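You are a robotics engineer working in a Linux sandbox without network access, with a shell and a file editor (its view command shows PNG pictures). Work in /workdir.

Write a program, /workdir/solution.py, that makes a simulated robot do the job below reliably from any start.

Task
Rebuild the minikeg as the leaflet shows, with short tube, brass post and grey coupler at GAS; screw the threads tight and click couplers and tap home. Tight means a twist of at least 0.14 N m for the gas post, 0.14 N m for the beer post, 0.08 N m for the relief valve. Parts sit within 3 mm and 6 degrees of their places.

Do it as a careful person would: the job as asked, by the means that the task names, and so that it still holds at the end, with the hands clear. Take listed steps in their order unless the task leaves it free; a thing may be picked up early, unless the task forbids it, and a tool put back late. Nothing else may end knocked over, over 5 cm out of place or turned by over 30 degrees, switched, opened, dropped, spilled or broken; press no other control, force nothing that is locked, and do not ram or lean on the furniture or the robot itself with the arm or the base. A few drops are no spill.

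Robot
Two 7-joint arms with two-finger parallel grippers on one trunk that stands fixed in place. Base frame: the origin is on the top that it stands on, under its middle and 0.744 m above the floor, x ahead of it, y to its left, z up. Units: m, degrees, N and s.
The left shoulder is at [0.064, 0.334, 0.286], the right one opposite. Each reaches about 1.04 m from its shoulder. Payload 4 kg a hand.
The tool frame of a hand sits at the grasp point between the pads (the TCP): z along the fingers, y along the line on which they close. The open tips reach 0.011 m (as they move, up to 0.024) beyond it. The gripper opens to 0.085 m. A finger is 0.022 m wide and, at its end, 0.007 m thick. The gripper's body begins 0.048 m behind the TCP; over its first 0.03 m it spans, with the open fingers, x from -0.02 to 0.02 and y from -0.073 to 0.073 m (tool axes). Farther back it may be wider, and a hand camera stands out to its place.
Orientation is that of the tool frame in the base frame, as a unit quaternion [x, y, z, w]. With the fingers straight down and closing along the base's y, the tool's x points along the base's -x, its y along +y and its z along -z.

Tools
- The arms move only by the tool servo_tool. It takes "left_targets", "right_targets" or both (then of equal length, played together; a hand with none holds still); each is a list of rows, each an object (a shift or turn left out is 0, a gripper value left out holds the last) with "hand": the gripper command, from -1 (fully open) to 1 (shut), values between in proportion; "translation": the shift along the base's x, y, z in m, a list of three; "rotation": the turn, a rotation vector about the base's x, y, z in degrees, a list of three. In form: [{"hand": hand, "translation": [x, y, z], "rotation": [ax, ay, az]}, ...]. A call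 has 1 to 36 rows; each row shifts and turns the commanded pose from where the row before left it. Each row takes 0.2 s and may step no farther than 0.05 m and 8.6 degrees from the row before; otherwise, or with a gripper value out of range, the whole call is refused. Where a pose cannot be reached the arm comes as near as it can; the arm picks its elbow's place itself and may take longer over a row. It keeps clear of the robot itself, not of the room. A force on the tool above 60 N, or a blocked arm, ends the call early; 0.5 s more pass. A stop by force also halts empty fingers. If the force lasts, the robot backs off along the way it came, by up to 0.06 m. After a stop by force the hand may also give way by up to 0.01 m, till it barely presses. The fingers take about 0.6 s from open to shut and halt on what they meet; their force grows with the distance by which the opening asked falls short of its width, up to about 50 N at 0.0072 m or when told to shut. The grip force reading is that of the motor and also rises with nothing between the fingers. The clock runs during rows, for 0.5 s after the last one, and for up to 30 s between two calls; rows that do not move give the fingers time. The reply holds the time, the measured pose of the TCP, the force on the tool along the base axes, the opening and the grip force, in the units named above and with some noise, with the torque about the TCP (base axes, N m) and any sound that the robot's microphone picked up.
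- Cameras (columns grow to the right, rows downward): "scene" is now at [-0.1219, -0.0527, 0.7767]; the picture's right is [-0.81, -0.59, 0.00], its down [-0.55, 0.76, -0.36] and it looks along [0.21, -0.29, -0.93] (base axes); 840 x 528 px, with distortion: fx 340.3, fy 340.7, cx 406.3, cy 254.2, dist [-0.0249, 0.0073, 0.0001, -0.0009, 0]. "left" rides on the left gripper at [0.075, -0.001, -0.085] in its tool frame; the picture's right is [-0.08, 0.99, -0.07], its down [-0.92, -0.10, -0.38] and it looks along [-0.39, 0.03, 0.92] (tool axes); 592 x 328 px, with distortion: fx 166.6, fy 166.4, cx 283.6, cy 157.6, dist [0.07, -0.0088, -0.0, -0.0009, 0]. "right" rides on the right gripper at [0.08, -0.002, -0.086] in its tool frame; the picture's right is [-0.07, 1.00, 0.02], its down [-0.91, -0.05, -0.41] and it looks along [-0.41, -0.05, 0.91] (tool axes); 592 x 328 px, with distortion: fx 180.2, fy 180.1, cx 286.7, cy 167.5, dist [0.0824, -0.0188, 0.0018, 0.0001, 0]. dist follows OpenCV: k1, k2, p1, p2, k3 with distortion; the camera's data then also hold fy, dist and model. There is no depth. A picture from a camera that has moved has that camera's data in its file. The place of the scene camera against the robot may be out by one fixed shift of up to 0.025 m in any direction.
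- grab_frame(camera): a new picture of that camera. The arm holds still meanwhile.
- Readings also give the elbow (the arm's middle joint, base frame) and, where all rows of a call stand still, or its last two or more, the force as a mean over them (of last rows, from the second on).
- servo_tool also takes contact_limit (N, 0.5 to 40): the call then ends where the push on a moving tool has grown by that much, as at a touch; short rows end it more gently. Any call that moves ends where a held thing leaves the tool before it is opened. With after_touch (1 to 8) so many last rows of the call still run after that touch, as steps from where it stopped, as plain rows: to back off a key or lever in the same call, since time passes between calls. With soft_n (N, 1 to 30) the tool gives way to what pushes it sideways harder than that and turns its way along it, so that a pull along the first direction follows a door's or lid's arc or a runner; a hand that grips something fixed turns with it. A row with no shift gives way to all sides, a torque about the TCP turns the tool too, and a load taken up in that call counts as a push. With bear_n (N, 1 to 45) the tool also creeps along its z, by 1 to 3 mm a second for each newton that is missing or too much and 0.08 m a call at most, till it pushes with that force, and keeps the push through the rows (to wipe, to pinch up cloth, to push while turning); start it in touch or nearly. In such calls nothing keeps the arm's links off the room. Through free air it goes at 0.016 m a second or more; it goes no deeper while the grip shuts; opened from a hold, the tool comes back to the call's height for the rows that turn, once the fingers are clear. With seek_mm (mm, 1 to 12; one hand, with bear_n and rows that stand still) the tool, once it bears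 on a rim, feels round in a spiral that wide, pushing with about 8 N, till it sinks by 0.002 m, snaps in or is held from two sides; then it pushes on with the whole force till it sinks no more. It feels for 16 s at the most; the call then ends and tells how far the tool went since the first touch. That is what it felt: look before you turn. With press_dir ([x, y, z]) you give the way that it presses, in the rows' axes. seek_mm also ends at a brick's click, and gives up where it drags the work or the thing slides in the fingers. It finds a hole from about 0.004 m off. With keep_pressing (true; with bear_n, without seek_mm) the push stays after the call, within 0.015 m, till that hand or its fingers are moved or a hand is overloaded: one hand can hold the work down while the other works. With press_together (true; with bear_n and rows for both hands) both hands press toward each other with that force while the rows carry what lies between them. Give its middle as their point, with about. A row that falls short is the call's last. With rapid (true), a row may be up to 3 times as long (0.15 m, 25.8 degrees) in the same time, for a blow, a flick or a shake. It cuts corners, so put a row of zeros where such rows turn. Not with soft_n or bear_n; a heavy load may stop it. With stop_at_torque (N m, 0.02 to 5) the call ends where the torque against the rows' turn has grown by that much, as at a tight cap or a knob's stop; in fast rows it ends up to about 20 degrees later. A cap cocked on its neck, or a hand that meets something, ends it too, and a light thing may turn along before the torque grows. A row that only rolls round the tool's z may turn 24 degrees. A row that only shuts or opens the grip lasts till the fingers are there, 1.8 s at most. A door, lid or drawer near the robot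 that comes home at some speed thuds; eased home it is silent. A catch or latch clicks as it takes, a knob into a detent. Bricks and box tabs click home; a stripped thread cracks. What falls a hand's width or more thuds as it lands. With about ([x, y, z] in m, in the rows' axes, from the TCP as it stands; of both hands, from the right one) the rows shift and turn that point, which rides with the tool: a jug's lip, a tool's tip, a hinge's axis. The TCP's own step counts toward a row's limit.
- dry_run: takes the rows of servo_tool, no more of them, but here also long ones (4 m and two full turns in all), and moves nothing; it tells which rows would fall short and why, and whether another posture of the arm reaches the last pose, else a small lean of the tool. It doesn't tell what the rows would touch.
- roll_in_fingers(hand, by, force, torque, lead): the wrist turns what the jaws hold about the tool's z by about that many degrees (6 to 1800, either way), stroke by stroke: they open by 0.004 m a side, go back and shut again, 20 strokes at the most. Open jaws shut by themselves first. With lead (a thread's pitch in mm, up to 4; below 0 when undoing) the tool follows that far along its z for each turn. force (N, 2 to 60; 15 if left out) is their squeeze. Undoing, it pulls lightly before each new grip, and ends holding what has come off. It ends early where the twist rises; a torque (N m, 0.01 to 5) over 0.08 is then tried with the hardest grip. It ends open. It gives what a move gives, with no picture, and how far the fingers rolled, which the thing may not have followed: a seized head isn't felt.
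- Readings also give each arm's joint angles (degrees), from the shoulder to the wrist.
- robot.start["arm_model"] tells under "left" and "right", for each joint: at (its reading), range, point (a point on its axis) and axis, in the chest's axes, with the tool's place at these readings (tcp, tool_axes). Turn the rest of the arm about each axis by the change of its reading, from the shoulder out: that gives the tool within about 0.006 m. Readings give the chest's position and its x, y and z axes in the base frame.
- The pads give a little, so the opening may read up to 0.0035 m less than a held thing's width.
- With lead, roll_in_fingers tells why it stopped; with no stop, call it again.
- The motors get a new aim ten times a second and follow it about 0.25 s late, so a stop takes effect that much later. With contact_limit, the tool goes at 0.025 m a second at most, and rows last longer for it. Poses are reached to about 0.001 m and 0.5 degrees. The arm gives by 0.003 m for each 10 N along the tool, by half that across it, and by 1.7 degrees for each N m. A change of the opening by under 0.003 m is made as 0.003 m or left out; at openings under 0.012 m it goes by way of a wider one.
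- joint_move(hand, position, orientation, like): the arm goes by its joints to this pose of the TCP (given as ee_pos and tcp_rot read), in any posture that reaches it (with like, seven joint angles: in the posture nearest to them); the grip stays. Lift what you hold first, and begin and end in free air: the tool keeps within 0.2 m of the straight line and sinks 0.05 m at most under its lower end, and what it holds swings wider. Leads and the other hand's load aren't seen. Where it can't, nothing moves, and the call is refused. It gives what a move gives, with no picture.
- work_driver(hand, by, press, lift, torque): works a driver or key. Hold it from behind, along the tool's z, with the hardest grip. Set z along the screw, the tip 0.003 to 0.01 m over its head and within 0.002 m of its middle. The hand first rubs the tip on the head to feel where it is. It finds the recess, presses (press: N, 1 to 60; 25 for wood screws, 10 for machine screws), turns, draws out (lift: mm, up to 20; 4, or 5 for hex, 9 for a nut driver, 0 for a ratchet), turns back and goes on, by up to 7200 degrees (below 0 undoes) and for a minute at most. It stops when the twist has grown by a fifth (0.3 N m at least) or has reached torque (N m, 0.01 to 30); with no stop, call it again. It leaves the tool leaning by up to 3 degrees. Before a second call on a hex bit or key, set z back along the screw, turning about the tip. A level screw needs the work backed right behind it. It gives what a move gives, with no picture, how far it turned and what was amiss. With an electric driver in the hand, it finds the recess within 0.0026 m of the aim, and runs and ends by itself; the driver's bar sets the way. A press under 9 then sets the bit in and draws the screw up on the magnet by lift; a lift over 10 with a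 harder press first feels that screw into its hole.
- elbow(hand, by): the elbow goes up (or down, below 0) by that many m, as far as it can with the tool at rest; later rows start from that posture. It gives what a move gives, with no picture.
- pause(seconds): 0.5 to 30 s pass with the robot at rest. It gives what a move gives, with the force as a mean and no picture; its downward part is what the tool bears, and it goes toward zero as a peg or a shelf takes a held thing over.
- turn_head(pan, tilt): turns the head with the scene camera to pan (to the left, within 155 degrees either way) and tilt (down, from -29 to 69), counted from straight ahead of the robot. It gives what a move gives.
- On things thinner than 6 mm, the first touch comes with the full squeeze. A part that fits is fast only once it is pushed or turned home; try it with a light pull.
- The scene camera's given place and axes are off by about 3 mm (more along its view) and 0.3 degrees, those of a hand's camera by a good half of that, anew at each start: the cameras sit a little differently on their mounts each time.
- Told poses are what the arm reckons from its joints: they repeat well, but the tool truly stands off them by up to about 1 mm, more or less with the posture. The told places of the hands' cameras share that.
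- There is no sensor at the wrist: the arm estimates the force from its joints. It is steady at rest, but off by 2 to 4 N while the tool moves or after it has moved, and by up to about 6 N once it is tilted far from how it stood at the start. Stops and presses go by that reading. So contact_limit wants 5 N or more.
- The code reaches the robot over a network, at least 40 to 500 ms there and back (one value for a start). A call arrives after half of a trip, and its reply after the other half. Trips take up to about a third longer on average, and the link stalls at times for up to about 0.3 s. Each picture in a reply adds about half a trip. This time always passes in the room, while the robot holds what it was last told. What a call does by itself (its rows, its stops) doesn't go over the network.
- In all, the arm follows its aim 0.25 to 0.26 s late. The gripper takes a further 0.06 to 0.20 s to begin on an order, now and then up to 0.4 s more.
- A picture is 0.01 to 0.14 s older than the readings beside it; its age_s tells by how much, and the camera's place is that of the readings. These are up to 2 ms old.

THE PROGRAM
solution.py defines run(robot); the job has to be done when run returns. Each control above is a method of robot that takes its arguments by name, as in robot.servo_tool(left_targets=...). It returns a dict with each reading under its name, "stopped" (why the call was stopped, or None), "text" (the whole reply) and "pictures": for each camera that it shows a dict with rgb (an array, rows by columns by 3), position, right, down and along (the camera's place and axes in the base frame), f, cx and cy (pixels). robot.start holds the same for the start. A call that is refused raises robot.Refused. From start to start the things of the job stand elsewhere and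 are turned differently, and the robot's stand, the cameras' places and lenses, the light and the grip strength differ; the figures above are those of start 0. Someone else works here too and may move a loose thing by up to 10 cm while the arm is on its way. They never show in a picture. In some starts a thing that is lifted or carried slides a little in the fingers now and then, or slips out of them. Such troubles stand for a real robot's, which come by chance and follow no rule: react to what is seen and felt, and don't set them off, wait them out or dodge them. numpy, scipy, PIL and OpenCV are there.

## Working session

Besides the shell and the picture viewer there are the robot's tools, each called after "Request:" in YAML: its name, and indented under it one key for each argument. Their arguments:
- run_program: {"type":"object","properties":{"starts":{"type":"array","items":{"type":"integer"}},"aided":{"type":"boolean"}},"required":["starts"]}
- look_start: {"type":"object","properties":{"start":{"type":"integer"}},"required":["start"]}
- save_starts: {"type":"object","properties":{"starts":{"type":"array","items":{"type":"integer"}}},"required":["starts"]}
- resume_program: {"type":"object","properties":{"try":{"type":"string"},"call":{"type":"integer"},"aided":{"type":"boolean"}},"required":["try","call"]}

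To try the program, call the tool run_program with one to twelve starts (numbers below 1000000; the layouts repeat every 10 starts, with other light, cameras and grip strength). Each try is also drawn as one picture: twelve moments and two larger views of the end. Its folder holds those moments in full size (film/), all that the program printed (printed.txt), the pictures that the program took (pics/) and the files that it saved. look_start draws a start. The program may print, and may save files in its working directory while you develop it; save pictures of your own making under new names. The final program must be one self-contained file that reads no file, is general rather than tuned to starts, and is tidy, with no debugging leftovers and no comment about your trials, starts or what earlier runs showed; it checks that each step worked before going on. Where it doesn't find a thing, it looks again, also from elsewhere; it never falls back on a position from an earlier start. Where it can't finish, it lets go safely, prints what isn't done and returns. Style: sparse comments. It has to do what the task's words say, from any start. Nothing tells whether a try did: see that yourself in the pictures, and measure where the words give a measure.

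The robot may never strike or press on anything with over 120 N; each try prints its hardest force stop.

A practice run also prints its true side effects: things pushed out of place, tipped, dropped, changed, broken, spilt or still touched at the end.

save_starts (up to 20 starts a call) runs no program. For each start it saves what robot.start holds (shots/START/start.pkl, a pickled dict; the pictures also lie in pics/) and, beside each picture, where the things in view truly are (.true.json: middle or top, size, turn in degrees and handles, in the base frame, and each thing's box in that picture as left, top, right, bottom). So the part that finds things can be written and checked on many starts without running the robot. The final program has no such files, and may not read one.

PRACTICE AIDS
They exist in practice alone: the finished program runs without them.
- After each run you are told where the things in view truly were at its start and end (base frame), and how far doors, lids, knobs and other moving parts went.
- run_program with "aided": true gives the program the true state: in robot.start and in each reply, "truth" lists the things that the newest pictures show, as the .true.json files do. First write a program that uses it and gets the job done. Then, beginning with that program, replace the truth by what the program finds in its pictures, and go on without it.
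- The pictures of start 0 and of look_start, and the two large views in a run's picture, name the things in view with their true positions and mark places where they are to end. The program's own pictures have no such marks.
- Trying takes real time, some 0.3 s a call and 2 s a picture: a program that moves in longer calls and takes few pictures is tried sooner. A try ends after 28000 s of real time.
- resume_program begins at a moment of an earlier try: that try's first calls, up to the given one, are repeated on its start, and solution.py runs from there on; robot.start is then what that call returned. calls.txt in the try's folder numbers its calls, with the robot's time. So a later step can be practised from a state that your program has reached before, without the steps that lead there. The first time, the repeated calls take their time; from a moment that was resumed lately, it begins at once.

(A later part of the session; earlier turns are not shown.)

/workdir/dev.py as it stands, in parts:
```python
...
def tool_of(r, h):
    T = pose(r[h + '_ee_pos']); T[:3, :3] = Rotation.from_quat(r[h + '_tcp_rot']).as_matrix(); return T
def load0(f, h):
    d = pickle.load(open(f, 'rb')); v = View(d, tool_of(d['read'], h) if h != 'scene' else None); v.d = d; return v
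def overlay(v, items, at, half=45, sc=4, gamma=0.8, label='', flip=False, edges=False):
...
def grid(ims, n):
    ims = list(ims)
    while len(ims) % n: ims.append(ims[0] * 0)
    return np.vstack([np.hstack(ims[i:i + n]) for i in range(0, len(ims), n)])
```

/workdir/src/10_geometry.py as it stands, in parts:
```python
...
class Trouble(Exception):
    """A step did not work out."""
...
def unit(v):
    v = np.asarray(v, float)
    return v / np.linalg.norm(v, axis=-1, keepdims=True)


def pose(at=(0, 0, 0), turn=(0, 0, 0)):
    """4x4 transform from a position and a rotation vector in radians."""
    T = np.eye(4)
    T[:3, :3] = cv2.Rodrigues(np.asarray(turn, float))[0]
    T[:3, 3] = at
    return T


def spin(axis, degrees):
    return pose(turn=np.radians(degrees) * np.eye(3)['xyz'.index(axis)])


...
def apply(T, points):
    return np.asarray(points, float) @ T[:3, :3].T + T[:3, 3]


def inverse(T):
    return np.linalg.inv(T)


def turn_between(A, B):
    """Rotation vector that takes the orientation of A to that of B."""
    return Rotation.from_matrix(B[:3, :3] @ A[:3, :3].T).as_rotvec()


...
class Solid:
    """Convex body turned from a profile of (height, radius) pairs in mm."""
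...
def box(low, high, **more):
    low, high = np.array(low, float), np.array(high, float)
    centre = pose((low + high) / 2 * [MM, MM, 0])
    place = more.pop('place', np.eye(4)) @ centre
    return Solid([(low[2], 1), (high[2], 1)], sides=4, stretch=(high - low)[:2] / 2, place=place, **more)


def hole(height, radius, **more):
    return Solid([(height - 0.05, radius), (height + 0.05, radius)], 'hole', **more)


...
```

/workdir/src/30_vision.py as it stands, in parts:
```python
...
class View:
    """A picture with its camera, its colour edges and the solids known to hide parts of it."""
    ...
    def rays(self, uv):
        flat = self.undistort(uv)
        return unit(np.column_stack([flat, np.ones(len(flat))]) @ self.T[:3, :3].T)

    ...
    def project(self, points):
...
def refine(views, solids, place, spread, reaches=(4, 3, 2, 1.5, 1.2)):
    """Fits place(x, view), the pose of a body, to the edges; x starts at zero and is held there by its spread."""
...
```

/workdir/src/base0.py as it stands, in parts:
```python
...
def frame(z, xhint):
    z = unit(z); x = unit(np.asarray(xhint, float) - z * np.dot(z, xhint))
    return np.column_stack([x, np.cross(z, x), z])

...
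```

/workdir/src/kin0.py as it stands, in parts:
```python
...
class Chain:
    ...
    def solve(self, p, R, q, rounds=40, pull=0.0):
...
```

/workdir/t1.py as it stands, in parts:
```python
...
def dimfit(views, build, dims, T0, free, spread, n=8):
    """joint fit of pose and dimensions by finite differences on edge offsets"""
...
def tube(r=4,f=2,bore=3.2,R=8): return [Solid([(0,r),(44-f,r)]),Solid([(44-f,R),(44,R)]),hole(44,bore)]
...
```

View /workdir/v/a.png

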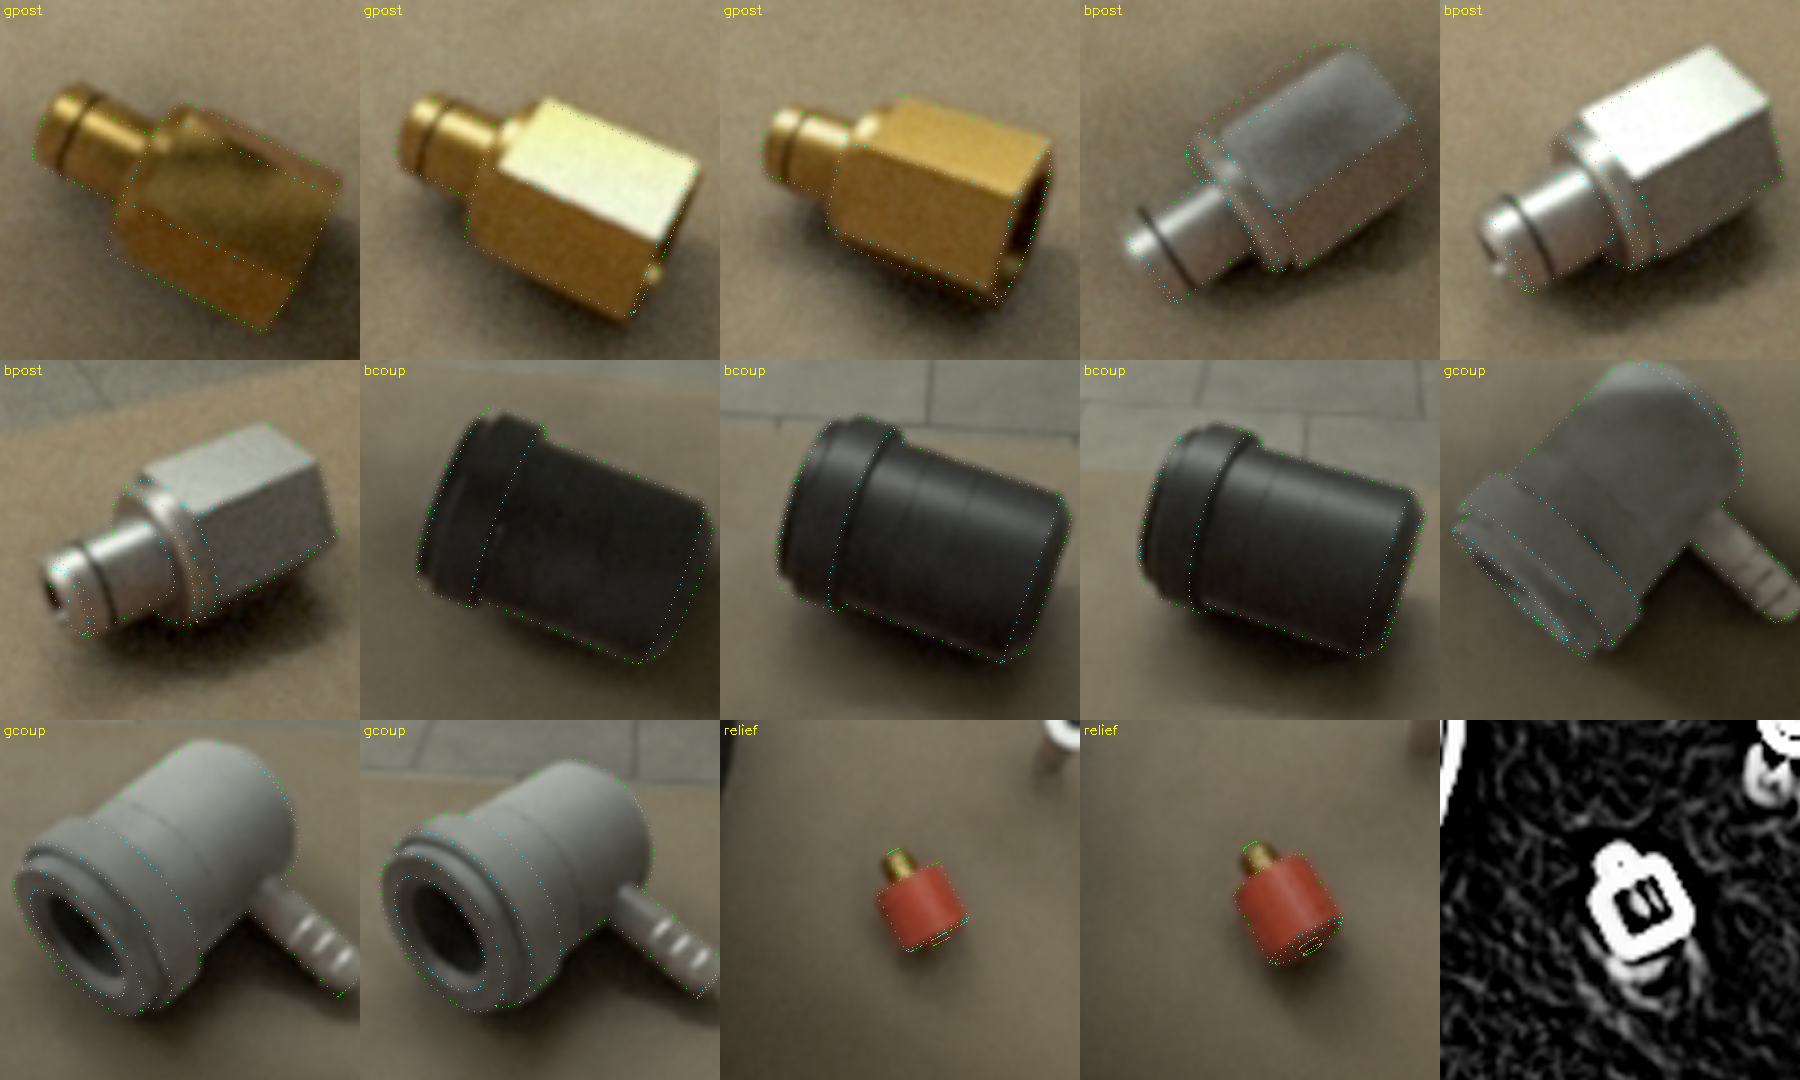

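```bash
cd /workdir; cat > t2.py <<'EOF'
from t1 import *
V=[load0(D+f'keg{i}.pkl','left') for i in range(4)]
def tri(V,px,at,half,sc):
    A=np.zeros((3,3)); b=np.zeros(3)
    for v,p in zip(V,px):
        if p is None: continue
        u=v.project(np.array(at))+half-np.array(p)/sc; d=v.rays(u)[0]; M=np.eye(3)-np.outer(d,d); A+=M; b+=M@v.eye
    return np.linalg.solve(A,b)
K=pose([0.219,-0.206,-0.002])@spin('z',87)
at=[0.219,-0.206,0.16]
for n,px in dict(gas=[(426,261),(1168-720,236),(440,1008-720),(1157-720,1040-720)],beer=[(287,474),(963-720,540),(231,1245-720),(938-720,1214-720)],valve=[(302,327),(996-720,323),(283,1064-720),(1003-720,1080-720)],
   bring=[(291,474),(971-720,541),(238,1268-720),(945-720,1260-720)],bail1=[(460,393),(1224-720,411),(500,1138-720),(1222-720,1140-720)],bail2=[(427,446),(1183-720,488),(467,1203-720),(1188-720,1196-720)],bail3=[(395,337),(1130-720,336),(410,1080-720),(1133-720,1092-720)]).items():
    print(n,np.round(apply(inverse(K),tri(V,px,at,120,3))*1000,1))
def keg(px=56,ring0=136,ring1=138,rr=17,top=149,rb=9,hb=5.5,vy=33,v0=143,vtop=151,rv=8,hv=4.5):
    s=[]
    for sx in (-1,1):
        P=pose([sx*px*MM,0,0]); s+=[Solid([(ring0,rr),(ring1,rr)],place=P),Solid([(ring1,rb),(top,rb)],place=P),hole(top,hb,place=P)]
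    P=pose([0,-vy*MM,0]); s+=[Solid([(v0,rv),(vtop,rv)],place=P),hole(vtop,hv,place=P)]
    return s
EOF
python3 t2.py
```

```text
gas [-58.8  -0.2 153.2]
beer [ 60.3  -0.6 152.8]
valve [  0.6 -32.6 152.3]
bring [ 60.8  -0.7 138.2]
bail1 [-14.   45.1 148.1]
bail2 [ 14.3  45.6 147.7]
bail3 [-20.6   7.7 149.3]
```

```bash
cd /workdir; cat >> t2.py <<'EOF'
dims=dict(px=60,ring0=138,ring1=140,rr=17,top=153,rb=9.5,hb=5.5,vy=33,v0=146,vtop=153,rv=8,hv=4.5)
s,T=dimfit(V,keg,dims,K,dims,[2,2,2,.1,.1,1])
L=[overlay(v,[(s,T)],apply(K,p),30,6,1,flip=True) for p in ([.06,0,.145],[0,-.033,.15]) for v in V]
def tap(b0=15,b1=38,h0=5,h1=7.5,top=73,sz=30,sr=3.5,sx=46,sz2=28,rb=10):
    d=np.array([sx,0,sz2-sz]); 
    return [Solid([(b0,rb),(b1,rb)]),Solid([(b1,h0),(top,h1)]),Solid([(0,sr),(np.linalg.norm(d),sr)],place=pose([0,0,sz*MM])@spin('y',np.degrees(np.arctan2(d[0],d[2]))))]
V=[load0(D+f'tap{i}.pkl','left') for i in range(2)]+[load0(D+'keg0.pkl','left')]
V=V[:2]
T=pose([0.242,0.111,0.023])@spin('z',65-90)@pose([-0.02,0,0])
dims=dict(b0=15,b1=38,h0=5,h1=7.5,top=73,sz=30,sr=3.5,sx=46,sz2=28)
x=refine(V,tap(**dims),lambda x,v:pose(x[:3])@T@spin('z',x[3]),[.003,.003,.002,5],(6,4,3,2)); T=pose(x[:3])@T@spin('z',x[3])
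s,T=dimfit(V,tap,dims,T,dims,[2,2,.5,.1,.1,1]); print(T[:3,3])
L+=[overlay(v,[(s,T)],apply(T,[0.015,0,.04]),45,4,1,flip=True) for v in V]
V=[load0(D+f'short{i}.pkl','right') for i in range(2)]
T=pose([0.299,-0.376-.003,-.002]); dims=dict(r=4,f=2,bore=3.2)
x=refine(V,tube(**dims),lambda x,v:pose(x[:3])@T,[.003,.003,.002],(6,4,3,2)); T=pose(x[:3])@T
s,T=dimfit(V,tube,dims,T,dims,[2,2,2,.1,.1,1]); print(T[:3,3])
L+=[overlay(v,[(s,T)],apply(T,[0.0,0,.03]),30,6,1,flip=True) for v in V]
cv2.imwrite('v/a.png',grid(L,4))
EOF
python3 t2.py | tail -5
```

```text
{'px': 59.9, 'ring0': 139.1, 'ring1': 140.5, 'rr': 16.5, 'top': 151.4, 'rb': 9.4, 'hb': 5.5, 'vy': 33.5, 'v0': 150.4, 'vtop': 150.2, 'rv': 5.3, 'hv': 5.3} [ 0.9  0.3 -0.   0.  -0.   0. ] -1.909
{'b0': 14.8, 'b1': 39.2, 'h0': 2.8, 'h1': 7.2, 'top': 72.8, 'sz': 30.4, 'sr': 2.3, 'sx': 42.4, 'sz2': 28.9} [ 0.2  0.2  0.1 -0.  -0.   0.1] -1.619
[0.22339686 0.12041401 0.02094254]
{'r': 4.1, 'f': 1.9, 'bore': 3.3} [ 0.  -0.1  0.2 -0.   0.  -0.6] -1.867
[ 0.29886614 -0.38032705 -0.00198509]
```

View /workdir/v/a.png

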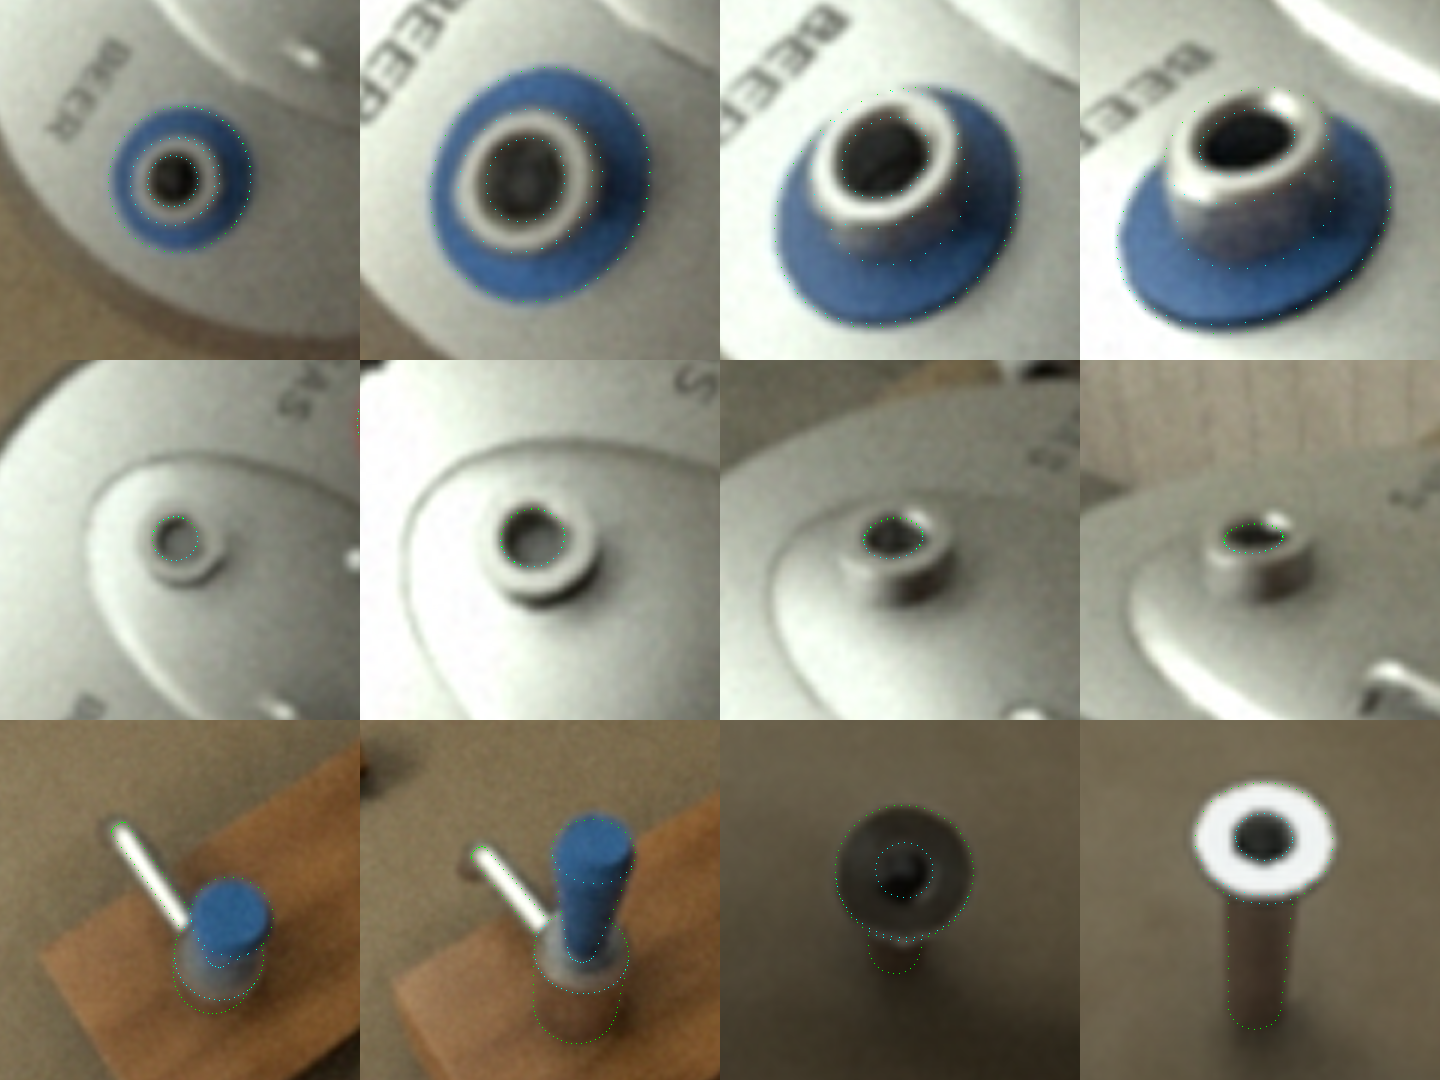

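```bash
cd /workdir
cat > t3.py <<'EOF'
from dev import *
def pads(w,tip=11,th=7,hx=11,ln=37.5):
    return [box((-hx,a,tip-ln),(hx,b,tip)) for a,b in ((w/2,w/2+th),(-w/2-th,-w/2))]
L=[];X=[]
for s in range(20):
    d=pickle.load(open(f'shots/{s}/start.pkl','rb'))
    for h in ('left','right'):
        v=View(d['pictures'][h],tool_of(d,h)); S=pads(d[h+'_gripper_width']*1000)
        x=refine([v],S,lambda x,v:v.tool@pose(x),[.002]*3,(6,4,3,2,1.5,1.2)); X.append(x*1000)
        if len(L)<8 and s%3==0:
            for sy in(-1,1): L.append(overlay(v,[(S,v.tool@pose(x))],apply(v.tool,[0,sy*.046,-.008]),55,4,0.55))
X=np.array(X); print(X.mean(0),X.std(0))
cv2.imwrite('v/a.png',grid(L,4))
EOF
python3 t3.py
```

```text
[-0.88003227 -0.23200802  0.10113693] [1.42387367 1.26209053 1.84278492]
```

View /workdir/v/a.png

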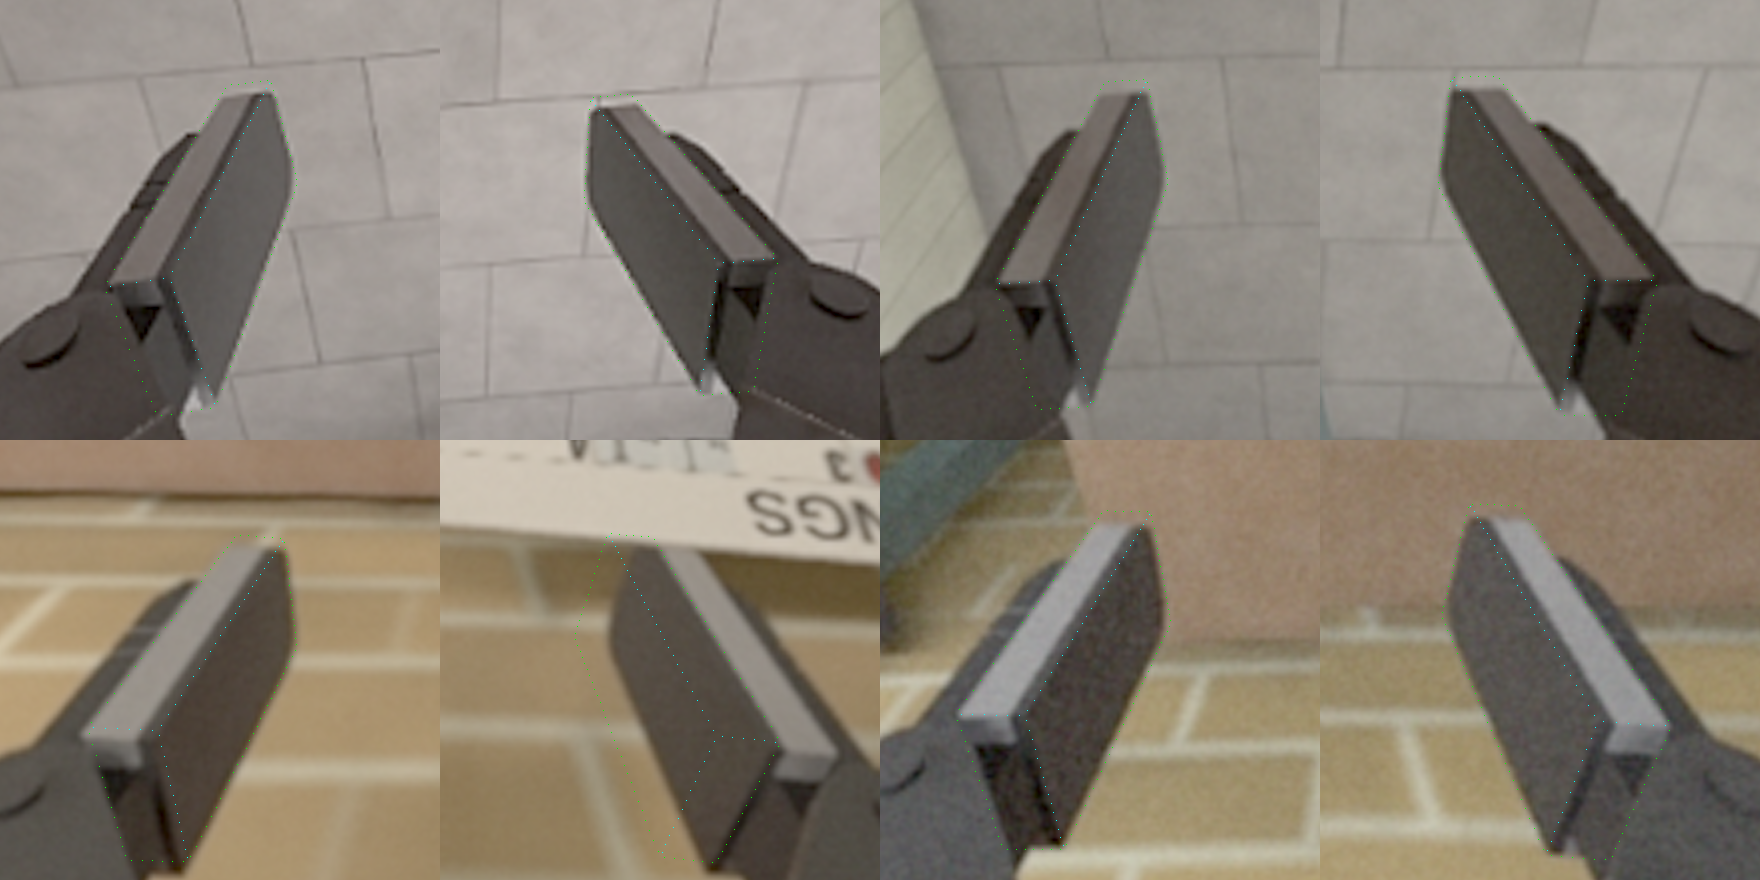

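```bash
cd /workdir; cat > src/20_parts.py <<'EOF'


# ---------------------------------------------------------------- the kit (sizes in mm, origin at a part's foot)

def post(paint):
    return [Solid([(0, 13), (27.5, 13)], paint, sides=6), Solid([(27.5, 12.5), (29.5, 12.5), (31, 11)], paint, weight=0.5),
            Solid([(31, 7), (46.5, 7), (48, 5.5)], paint), hole(0, 10), hole(48, 3.2)]


def coupler(paint):
    return [Solid([(0, 14.5), (39.3, 14.5), (42, 11.8)], paint), Solid([(2, 16.5), (10.3, 16.5)], paint), hole(0, 8.5)]


def tube(length):
    return [Solid([(length - 2, 8), (length, 8)]), Solid([(0, 4), (length - 2, 4)]), hole(length, 3.3)]


def sideways(height, start, end, radius):
    return Solid([(start, radius), (end, radius)], place=pose([0, 0, height * MM]) @ spin('y', 90))


SHAPES = {
    'relief valve': [Solid([(9, 10), (26, 10), (27, 9)], 'red'), Solid([(0, 4), (9, 4)], 'brass'),
                     Solid([(27, 2.5), (29, 2.5)], 'brass', weight=0.5)],
    'short tube': tube(44),
    'long tube': tube(127),
    'poppet': [Solid([(7, 6), (20, 6)]), Solid([(20, 2.5), (41, 2.5)]), Solid([(0, 2.5), (7, 2.5)])],
    'gas post': post('brass'),
    'beer post': post('steel'),
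    'gas coupler': coupler('grey') + [sideways(31.5, 14.4, 35.5, 3.7)],
    'beer coupler': coupler('black') + [hole(42, 5.5)],
    'tap': [Solid([(15, 10), (39, 10)]), Solid([(39, 4), (73, 7.2)], 'blue'), Solid([(0, 5), (15, 5)]),
            sideways(30, 9.9, 47, 3.3)],
}

KEG_RADIUS, KEG_TOP = 96 * MM, 153 * MM
PORTS = {'GAS': np.array([-60, 0, 153]) * MM, 'BEER': np.array([60, 0, 153]) * MM, 'lid': np.array([0, -33.5, 152]) * MM}


def port_shape(name, paint):
    place = pose(PORTS[name] * [1, 1, 0])
    return [Solid([(139, 16.5), (140.5, 16.5)], paint, place=place), Solid([(140.5, 9.4), (153, 9.4)], place=place, weight=0.5),
            hole(153, 5.5, place=place)]


PORT_SHAPES = {'GAS': port_shape('GAS', 'red'), 'BEER': port_shape('BEER', 'blue'),
               'lid': [hole(152, 5, place=pose(PORTS['lid'] * [1, 1, 0]))]}
EOF
cat > src/40_motion.py <<'EOF'


# ---------------------------------------------------------------- the robot

def tip_reach(opening):
    """How far the fingertips stand beyond the TCP."""
    return -0.0327 + np.sqrt(0.05715 ** 2 - (opening / 2 - 0.0057) ** 2)


def hand_balls(opening):
    """Balls (x, y, z, radius) that cover the hand; the first PAD_BALLS of them are the pads."""
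    half, tip = opening / 2, tip_reach(opening)
    pads = [(x, s * (half + 0.0035), tip - z, 0.0045) for s in (-1, 1) for x in (-0.007, 0.007) for z in (0.005, 0.017, 0.029)]
    near, far = np.array([half + 0.012, tip - 0.05]), np.array([0.046 + 0.13 * opening, -0.062 - 0.17 * opening])
    links = [(0, s * y, z, 0.021) for s in (-1, 1) for y, z in np.linspace(near, far, 3)]
    body = [(0, -0.02, -0.07, 0.026), (0, 0.02, -0.07, 0.026), (-0.044, 0, -0.094, 0.021), (0.08, 0, -0.095, 0.031)]
    body += [(0.062, y, -0.152, 0.027) for y in (-0.03, 0, 0.03)] + [(0, 0, -z, 0.045) for z in (0.122, 0.16, 0.2, 0.24)]
    return np.array(pads + links + body)


PAD_BALLS = 12


def part_balls(kind):
    """Balls that cover a part, in its own frame."""
    balls = []
    for solid in SHAPES[kind]:
        if solid.paint != 'hole':
            axis = solid.normals[-1]
            along = (solid.corners - solid.middle) @ axis
            radius = np.linalg.norm(solid.corners - solid.middle - along[:, None] * axis, axis=1).max()
            inset = min(radius, np.ptp(along) / 2)
            for s in np.linspace(along.min() + inset, along.max() - inset, int(np.ptp(along) / 0.015) + 1):
                balls.append([*(solid.middle + s * axis), radius])
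    return np.array(balls)


@dataclass
class Obstacle:
    """A box, or a cylinder round its z, with its middle at T."""
    T: np.ndarray
    half: np.ndarray
    round: bool = False

    def distance(self, points):
        local = np.abs((points - self.T[:3, 3]) @ self.T[:3, :3])
        x, y, z = np.moveaxis(local, -1, 0)
        over = [np.hypot(x, y) - self.half[0]] if self.round else [x - self.half[0], y - self.half[1]]
        over = np.array(over + [z - self.half[2]])
        return np.sqrt((np.maximum(over, 0) ** 2).sum(0)) + np.minimum(over.max(0), 0)

    def hides(self, eye, points):
        """Whether the obstacle stands between the eye and each point."""
        start, ends = apply(inverse(self.T), eye), apply(inverse(self.T), points)
        rate = ends - start + 1e-12
        a, b = (-self.half - start) / rate, (self.half - start) / rate
        enter, leave = np.minimum(a, b), np.maximum(a, b)
        if self.round:
            square = (rate[..., :2] ** 2).sum(-1)
            middle = -(rate[..., :2] @ start[:2]) / square
            chord = middle ** 2 - (start[:2] @ start[:2] - self.half[0] ** 2) / square
            chord = np.where(chord > 0, np.sqrt(np.abs(chord)), -9)
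            enter[..., :2], leave[..., :2] = (middle - chord)[..., None], (middle + chord)[..., None]
        return np.maximum(enter.max(-1), 0) < np.minimum(leave.min(-1), 1)


def column(foot, radius, height):
    return Obstacle(pose(np.add(foot, height / 2 * UP)), np.array([radius, radius, height / 2]), True)


def rod(a, b, radius):
    axis = unit(b - a)
    across = np.cross(UP, axis)
    T = pose((a + b) / 2, unit(across + 1e-9) * np.arccos(np.clip(axis[2], -1, 1)))
    return Obstacle(T, np.array([radius, radius, np.linalg.norm(b - a) / 2]), True)


MAST = [column([0, 0, 0], 0.055, 0.12), column([0, 0, 0], 0.035, 0.9),
        Obstacle(pose([0, 0, 0.14]), np.array([0.085, 0.04, 0.08])), column([-0.02, 0, 0.68], 0.14, 0.25)]


class Link:
    """The robot's controls, and the newest readings that they gave."""

    def __init__(self, robot):
        self.robot = robot
        self.readings = dict(robot.start)

    def call(self, control, **arguments):
        try:
            reply = getattr(self.robot, control)(**arguments)
        except self.robot.Refused as refusal:
            raise Trouble(f'{control} was refused: {refusal}')
        self.readings.update(reply)
        return reply


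class Arm:
    """One arm: its readings, its kinematics and its plain moves."""

    def __init__(self, link, name):
        self.link, self.name = link, name
        start = link.robot.start
        model = start['arm_model'][name]
        origin, axes = np.array(start['chest position']), np.array(start['chest axes']).T
        self.zero = np.radians(model['at'])
        self.low, self.high = np.radians(model['range']).T
        self.pivots = origin + np.array(model['point']) @ axes.T
        self.axes = unit(np.array(model['axis']) @ axes.T)
        self.tcp, self.tool_axes = origin + axes @ model['tcp'], axes @ np.array(model['tool_axes']).T
        self.base = self.pivots[0] * [1, 1, 0]
        self.camera_fix = np.eye(4)
        self.load = None

    def reading(self, what):
        return np.array(self.link.readings[f'{self.name}_{what}'], float)

    @property
    def tool(self):
        T = pose(self.reading('ee_pos'))
        T[:3, :3] = Rotation.from_quat(self.reading('tcp_rot')).as_matrix()
        return T

    @property
    def joints(self):
        return np.radians(self.reading('joint angles'))

    @property
    def opening(self):
        return float(self.reading('gripper_width'))

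    def forward(self, q):
        """For each posture: the tool's pose, and a point on and the direction of each joint's axis."""
        change = np.atleast_2d(q) - self.zero
        R, t = np.tile(np.eye(3), (len(change), 1, 1)), np.zeros((len(change), 3))
        pivots, axes = [], []
        for pivot, axis, angle in zip(self.pivots, self.axes, change.T[:, :, None, None]):
            pivots.append(R @ pivot + t)
            axes.append(R @ axis)
            K = np.cross(np.eye(3), axis)
            R = R @ (np.eye(3) + np.sin(angle) * K + (1 - np.cos(angle)) * (K @ K))
            t = pivots[-1] - R @ pivot
        T = np.tile(np.eye(4), (len(change), 1, 1))
        T[:, :3, :3], T[:, :3, 3] = R @ self.tool_axes, R @ self.tcp + t
        return T, np.stack(pivots, 1), np.stack(axes, 1)

    def solve(self, goals, q, rounds=14):
        """Postures for tool poses, from the seeds q whose third joint is kept; also whether each is valid."""
        q = np.array(q, float)
        for _ in range(rounds):
            T, pivots, axes = self.forward(q)
            turn = Rotation.from_matrix(goals[:, :3, :3] @ T[:, :3, :3].transpose(0, 2, 1)).as_rotvec()
            error = np.hstack([goals[:, :3, 3] - T[:, :3, 3], 0.3 * turn])
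            J = np.concatenate([np.cross(axes, T[:, None, :3, 3] - pivots), 0.3 * axes], 2)
            J[:, 2] = 0
            step = (J @ np.linalg.solve(J.transpose(0, 2, 1) @ J + 5e-5 * np.eye(6), error[..., None]))[..., 0]
            q += step / np.maximum(1, np.abs(step).max(1, keepdims=True) / 0.7)
        q = (q + np.pi) % (2 * np.pi) - np.pi
        margin = np.radians([8, 5, 8, 4, 8, 4, 7])
        within = ((q > self.low + margin) & (q < self.high - margin)).all(1) & (q[:, 3] > np.radians(16))
        return q, within & (np.linalg.norm(error, axis=1) < 0.001)

    def seeds(self, goals, swivel):
        """Elbow-up postures close to those for the tool poses."""
        wrist = goals[:, :3, 3] - 0.31 * goals[:, :3, 2] - self.pivots[1]
        ahead = np.cross(self.axes[1], UP)
        out = np.hypot(wrist[:, 0], wrist[:, 1])
        span = np.clip(np.hypot(out, wrist[:, 2]), 0.2, 0.73)
        q = np.zeros((len(goals), 7))
        q[:, 0] = self.zero[0] + self.axes[0, 2] * (np.arctan2(wrist[:, 1], wrist[:, 0]) - np.arctan2(ahead[1], ahead[0]))
        q[:, 1] = np.arctan2(out, wrist[:, 2]) - np.arccos((0.421 ** 2 + span ** 2 - 0.314 ** 2) / (2 * 0.421 * span))
        q[:, 3] = np.pi - np.arccos((0.421 ** 2 + 0.314 ** 2 - span ** 2) / (2 * 0.421 * 0.314))
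        q[:, 2], q[:, 5] = swivel, np.maximum(np.pi - q[:, 1] - q[:, 3], 0.6)
        T, _, axes = self.forward(q)
        q[:, 6] = np.arctan2((np.cross(T[:, :3, 1], goals[:, :3, 1]) * axes[:, 6]).sum(1), (T[:, :3, 1] * goals[:, :3, 1]).sum(1))
        return q

    def balls(self, q, opening, load=None):
        """Centres and radii of balls that cover pads, hand, load, forearm and upper arm, in this order."""
        T, pivots, _ = self.forward(q)
        hand = hand_balls(opening)
        if load is not None:
            carried = part_balls(load.kind)
            hand = np.vstack([hand, np.column_stack([apply(load.T, carried[:, :3]), carried[:, 3]])])
        centres = [hand[:, :3] @ T[:, :3, :3].transpose(0, 2, 1) + T[:, None, :3, 3]]
        for a, b, count in ((5, 3, 6), (3, 1, 7)):
            share = np.arange(count)[:, None] / count
            centres.append(pivots[:, None, a] * (1 - share) + pivots[:, None, b] * share)
        return np.concatenate(centres, 1), np.concatenate([hand[:, 3], np.full(6, 0.055), np.full(7, 0.062)])

    def limbs(self):
        """The arm as it stands now, as obstacles."""
        T, pivots, _ = self.forward(self.joints)
        T, pivots = T[0], pivots[0]
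        beyond = [(a - 0.05 * unit(b - a), b + 0.05 * unit(b - a)) for a, b in (pivots[[1, 3]], pivots[[3, 5]])]
        return [column(self.base, 0.05, 0.33), rod(*beyond[0], 0.06), rod(*beyond[1], 0.055),
                rod(apply(T, [0, 0, -0.35]), apply(T, [0, 0, -0.1]), 0.05),
                Obstacle(T @ pose([0.02, 0, -0.07]), np.array([0.08, 0.075, 0.1]))]

    def rows(self, rows, **options):
        return self.link.call('servo_tool', **{f'{self.name}_targets': rows}, **options)

    def slide(self, goal, step=0.04, **options):
        """Straight move of the tool."""
        shift, turn = goal[:3, 3] - self.tool[:3, 3], np.degrees(turn_between(self.tool, goal))
        count = int(np.clip(np.ceil(max(np.linalg.norm(shift) / step, np.linalg.norm(turn) / 8)), 1, 36))
        return self.rows([{'translation': (shift / count).tolist(), 'rotation': (turn / count).tolist()}] * count, **options)

    def miss(self, goal):
        """Distance from a pose, with a turn counted at a lever of 0.1 m."""
        return np.linalg.norm(goal[:3, 3] - self.tool[:3, 3]) + 0.1 * np.linalg.norm(turn_between(self.tool, goal))

    def settle(self, goal, within=0.6 * MM):
        for _ in range(4):
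            if self.miss(goal) < within:
                break
            if self.slide(goal)['stopped']:
                raise Trouble('the hand was stopped on its way')
        if self.miss(goal) > 4 * MM:
            raise Trouble('the hand does not get to its place')

    def set_opening(self, opening):
        return self.rows([{'hand': float(np.clip(1 - opening / 0.0425, -1, 1))}])

    def swing(self, q):
        """Move by the joints to a posture."""
        goal = self.forward(q)[0][0]
        reply = self.link.call('joint_move', hand=self.name, position=goal[:3, 3].tolist(), like=np.degrees(q).tolist(),
                               orientation=Rotation.from_matrix(goal[:3, :3]).as_quat().tolist())
        if reply['stopped']:
            raise Trouble(f"the {self.name} arm was stopped: {reply['stopped']}")


@dataclass
class Approach:
    """A way to a tool pose: the posture at a hover above it, and the posture at the pose."""
    arm: Arm
    index: int
    goal: np.ndarray
    hover: np.ndarray
    posture: np.ndarray
    cost: float


class Planner:
    """Finds postures and paths that keep an arm clear of what is known to be in the room."""

    def __init__(self, arms, scene):
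        self.arms, self.scene = arms, scene
        self.random = np.random.default_rng(0)

    def other(self, arm):
        return self.arms[1 - self.arms.index(arm)]

    def clearance(self, arm, q, opening, load=None, skip=(), moving=False):
        """For each posture, the smallest gap at the pads and load, and the smallest gap elsewhere."""
        centres, radii = arm.balls(q, opening, load)
        hand = len(radii) - 13
        gaps = centres[..., 2] - self.scene.table_z
        low, high = centres.min((0, 1)), centres.max((0, 1))
        neighbour = self.other(arm).limbs()[:None if moving else 1]
        for obstacle in self.scene.obstacles(skip) + MAST + neighbour:
            if obstacle.distance((low + high) / 2) < np.linalg.norm(high - low) / 2 + 0.1:
                gaps = np.minimum(gaps, obstacle.distance(centres))
        gaps[:, :hand + 1] = np.minimum(gaps[:, :hand + 1], column(arm.base, 0.06, 0.34).distance(centres[:, :hand + 1]))
        upper = np.linalg.norm(centres[:, :hand, None] - centres[:, None, -7:], axis=-1).min(2) - 0.062
        gaps[:, :hand] = np.minimum(gaps[:, :hand], upper)
        gaps -= radii
        fine = np.r_[:PAD_BALLS, len(hand_balls(opening)):hand]
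        return gaps[:, fine].min(1), np.delete(gaps, fine, 1).min(1)

    def approaches(self, arm, goals, opening, lift, load=None, skip=(), roll_room=0.0):
        """Ways to those of the tool poses that the arm can reach straight down from a hover, best first."""
        goals = np.array(goals)
        swivels = np.radians([0, 30, -30, 65, -65])
        index = np.tile(np.arange(len(goals)), len(swivels))
        swivel = np.repeat(swivels, len(goals))
        near = np.linalg.norm(goals[index, :3, 3] - 0.31 * goals[index, :3, 2] - arm.pivots[1], axis=1) < 0.75
        index, swivel = index[near], swivel[near]
        if not len(index):
            return []
        q, ok = arm.solve(goals[index], arm.seeds(goals[index], swivel))
        index, q = index[ok], q[ok]
        if not len(index):
            return []
        hover, ok = arm.solve(pose(lift * UP) @ goals[index], q, 7)
        ok &= (np.abs(hover - q).max(1) < 1.0) & (np.minimum(q[:, 5], hover[:, 5]) > np.radians(10))
        ok &= np.abs(q[:, 6]) < arm.high[6] - np.radians(roll_room)
        index, q, hover = index[ok], q[ok], hover[ok]
        if not len(index):
            return []
        steps = np.linspace(0, 1, 2 + int(lift / 0.03))[:, None, None] if lift else np.zeros((1, 1, 1))
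        fine, wide = self.clearance(arm, (q + steps * (hover - q)).reshape(-1, 7), opening, None, skip)
        fine, wide = fine.reshape(len(steps), -1).min(0), wide.reshape(len(steps), -1).min(0)
        ok = (fine > 0) & (wide > 0.002)
        if load is not None:
            ok &= self.clearance(arm, hover, opening, load, skip)[0] > 0.003
        to_limit = np.degrees(np.minimum(np.minimum(q, hover) - arm.low, arm.high - np.maximum(q, hover)))
        cost = (0.25 * np.abs(hover - arm.joints).max(1) + 0.5 * np.abs(q[:, 2]) + (np.clip(1 - to_limit / 25, 0, 1) ** 2).sum(1)
                + 3 * np.clip(1 - wide / 0.03, 0, 1) ** 2 + np.clip(1 - q[:, 5] / 0.5, 0, 1))
        order = [i for i in np.argsort(cost) if ok[i]]
        best = {index[i]: i for i in reversed(order)}
        return [Approach(arm, index[i], goals[index[i]], hover[i], q[i], cost[i]) for i in order if best[index[i]] == i]

    def detours(self, arm, q):
        """A posture, and others near it with the hand higher."""
        T = arm.forward(q)[0][0]
        inward = unit((arm.base - T[:3, 3]) * [1, 1, 0])
        shifts = [h * UP + d * inward for h in (0.04, 0.08, 0.13, 0.19, 0.26, 0.33) for d in (0, 0.6 * h, -0.6 * h)]
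        shifts += list(self.random.uniform([-0.2, -0.2, 0.05], [0.2, 0.2, 0.3], (14, 3)))
        found, ok = arm.solve(np.array([pose(s) @ T for s in shifts]), np.tile(q, (len(shifts), 1)))
        return [q] + list(found[ok & (np.abs(found - q).max(1) < 2)])

    def route(self, arm, goal):
        """Postures to pass on the way to a posture."""
        start, opening = arm.joints, arm.opening
        reach = np.array([0.6, 0.6, 0.3, 0.55, 0.25, 0.33, 0.1])

        def gaps(q):
            return np.minimum(*self.clearance(arm, q, opening, arm.load, moving=True))

        def length(a, b):
            return np.linalg.norm((a - b) * reach) + 0.08 * (a is not b)

        ends = np.array([start, goal])
        end_gaps = gaps(ends)
        end_places = arm.forward(ends)[0][:, :3, 3]
        known = {}

        def free(a, b):
            if a is not b and (id(a), id(b)) not in known:
                q = np.linspace(a, b, 3 + int(length(a, b) / 0.015))
                places = arm.forward(q)[0][:, :3, 3]
                apart = np.linalg.norm(places[:, None] - end_places, axis=2)
                wanted = np.minimum(0.025, (np.minimum(end_gaps, 0.02) - 0.003 + 0.2 * apart).min(1))
                inside = arm.load is None or (self.scene.inside_table(places) > min(0.03, self.scene.inside_table(end_places).min() - 0.01)).all()
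                known[id(a), id(b)] = inside and (gaps(q) > wanted).all()
            return a is b or known[id(a), id(b)]

        for _ in range(3):
            known.clear()
            firsts, lasts = self.detours(arm, start), self.detours(arm, goal)
            pairs = sorted(((a, b) for a in firsts for b in lasts), key=lambda p: length(start, p[0]) + length(*p) + length(p[1], goal))
            for a, b in pairs:
                if free(start, a) and free(b, goal) and free(a, b):
                    return [start] + [a] * (a is not start) + [b] * (b is not goal) + [goal]
        raise Trouble(f'no clear path for the {arm.name} arm')

    def travel(self, arm, goal):
        path = self.route(arm, goal)
        for a, b in zip(path, path[1:]):
            hops = int(np.ceil(np.abs(b - a)[:6].max() / 0.8 + 1e-6))
            for q in np.linspace(a, b, hops + 1)[1:]:
                if np.abs(q - arm.joints).max() > 0.005:
                    arm.swing(q)


def from_above(at, direction):
    """Tool pose with the fingers down and the camera's side toward a direction in degrees."""
    return pose(at) @ spin('z', direction) @ spin('x', 180)
EOF
cat > t4.py <<'EOF'
from dev import *
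import time
class FR: 
    def __init__(s,n): s.start=pickle.load(open(f'shots/{n}/start.pkl','rb'))
class Sc:
    table_z=0
    def obstacles(s,skip): return [column([0.229,-0.302,0],0.096,0.15)]
    def inside_table(s,p): return np.ones(len(p))
link=Link(FR(0)); arms=[Arm(link,'left'),Arm(link,'right')]; P=Planner(arms,Sc())
for arm in arms:
    print(arm.name)
    for x in np.arange(0.5,-0.06,-0.05):
        t=time.time(); row=''
        for y in np.arange(0.3,-0.8,-0.05):
            n=len(P.approaches(arm,[from_above([x,y,0.2],a) for a in range(0,360,45)],0.04,0.08)); row+=str(n) if n else '.'
        print('%.2f'%x,row,round(time.time()-t,2))
a=P.approaches(arms[1],[from_above([0.3,0.1,0.04],a) for a in range(0,360,45)],0.04,0.08)
t=time.time(); print(np.degrees(P.route(arms[1],a[0].hover)).round(),time.time()-t)
EOF
python3 t4.py
```

```text
left
0.50 8888888888............ 0.18
0.45 88888888888........... 0.19
0.40 88888888888........... 0.18
0.35 788888888888.......... 0.2
0.30 788788888888.......... 0.22
0.25 8887788888888......... 0.21
0.20 6777888878787......... 0.22
0.15 ..7888878873.......... 0.21
0.10 ..6861.1786........... 0.21
0.05 ...85...575........... 0.2
0.00 ..682.....5........... 0.2
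-0.05 .5786.....87.......... 0.2
right
0.50 ...8888888888888888888 0.31
0.45 ..88888888888888888888 0.32
0.40 ..88888888888888888888 0.33
0.35 .888888888887788888888 0.35
0.30 .888888887887788888888 0.35
0.25 8888888877888888878888 0.35
0.20 7878788887776.68788888 0.33
0.15 .3788788887....6888888 0.31
0.10 ..6871.1686.....887888 0.3
0.05 ..575...58......777788 0.3
0.00 ..5.....286.....888888 0.3
-0.05 .78.....6875...7888888 0.32Traceback (most recent call last):
  File "/workdir/t4.py", line 18, in <module>
    t=time.time(); print(np.degrees(P.route(arms[1],a[0].hover)).round(),time.time()-t)
                                    ~~~~~~~^^^^^^^^^^^^^^^^^^^^
  File "/workdir/src/40_motion.py", line 347, in route
    raise Trouble(f'no clear path for the {arm.name} arm')
dev.Trouble: no clear path for the right arm
```

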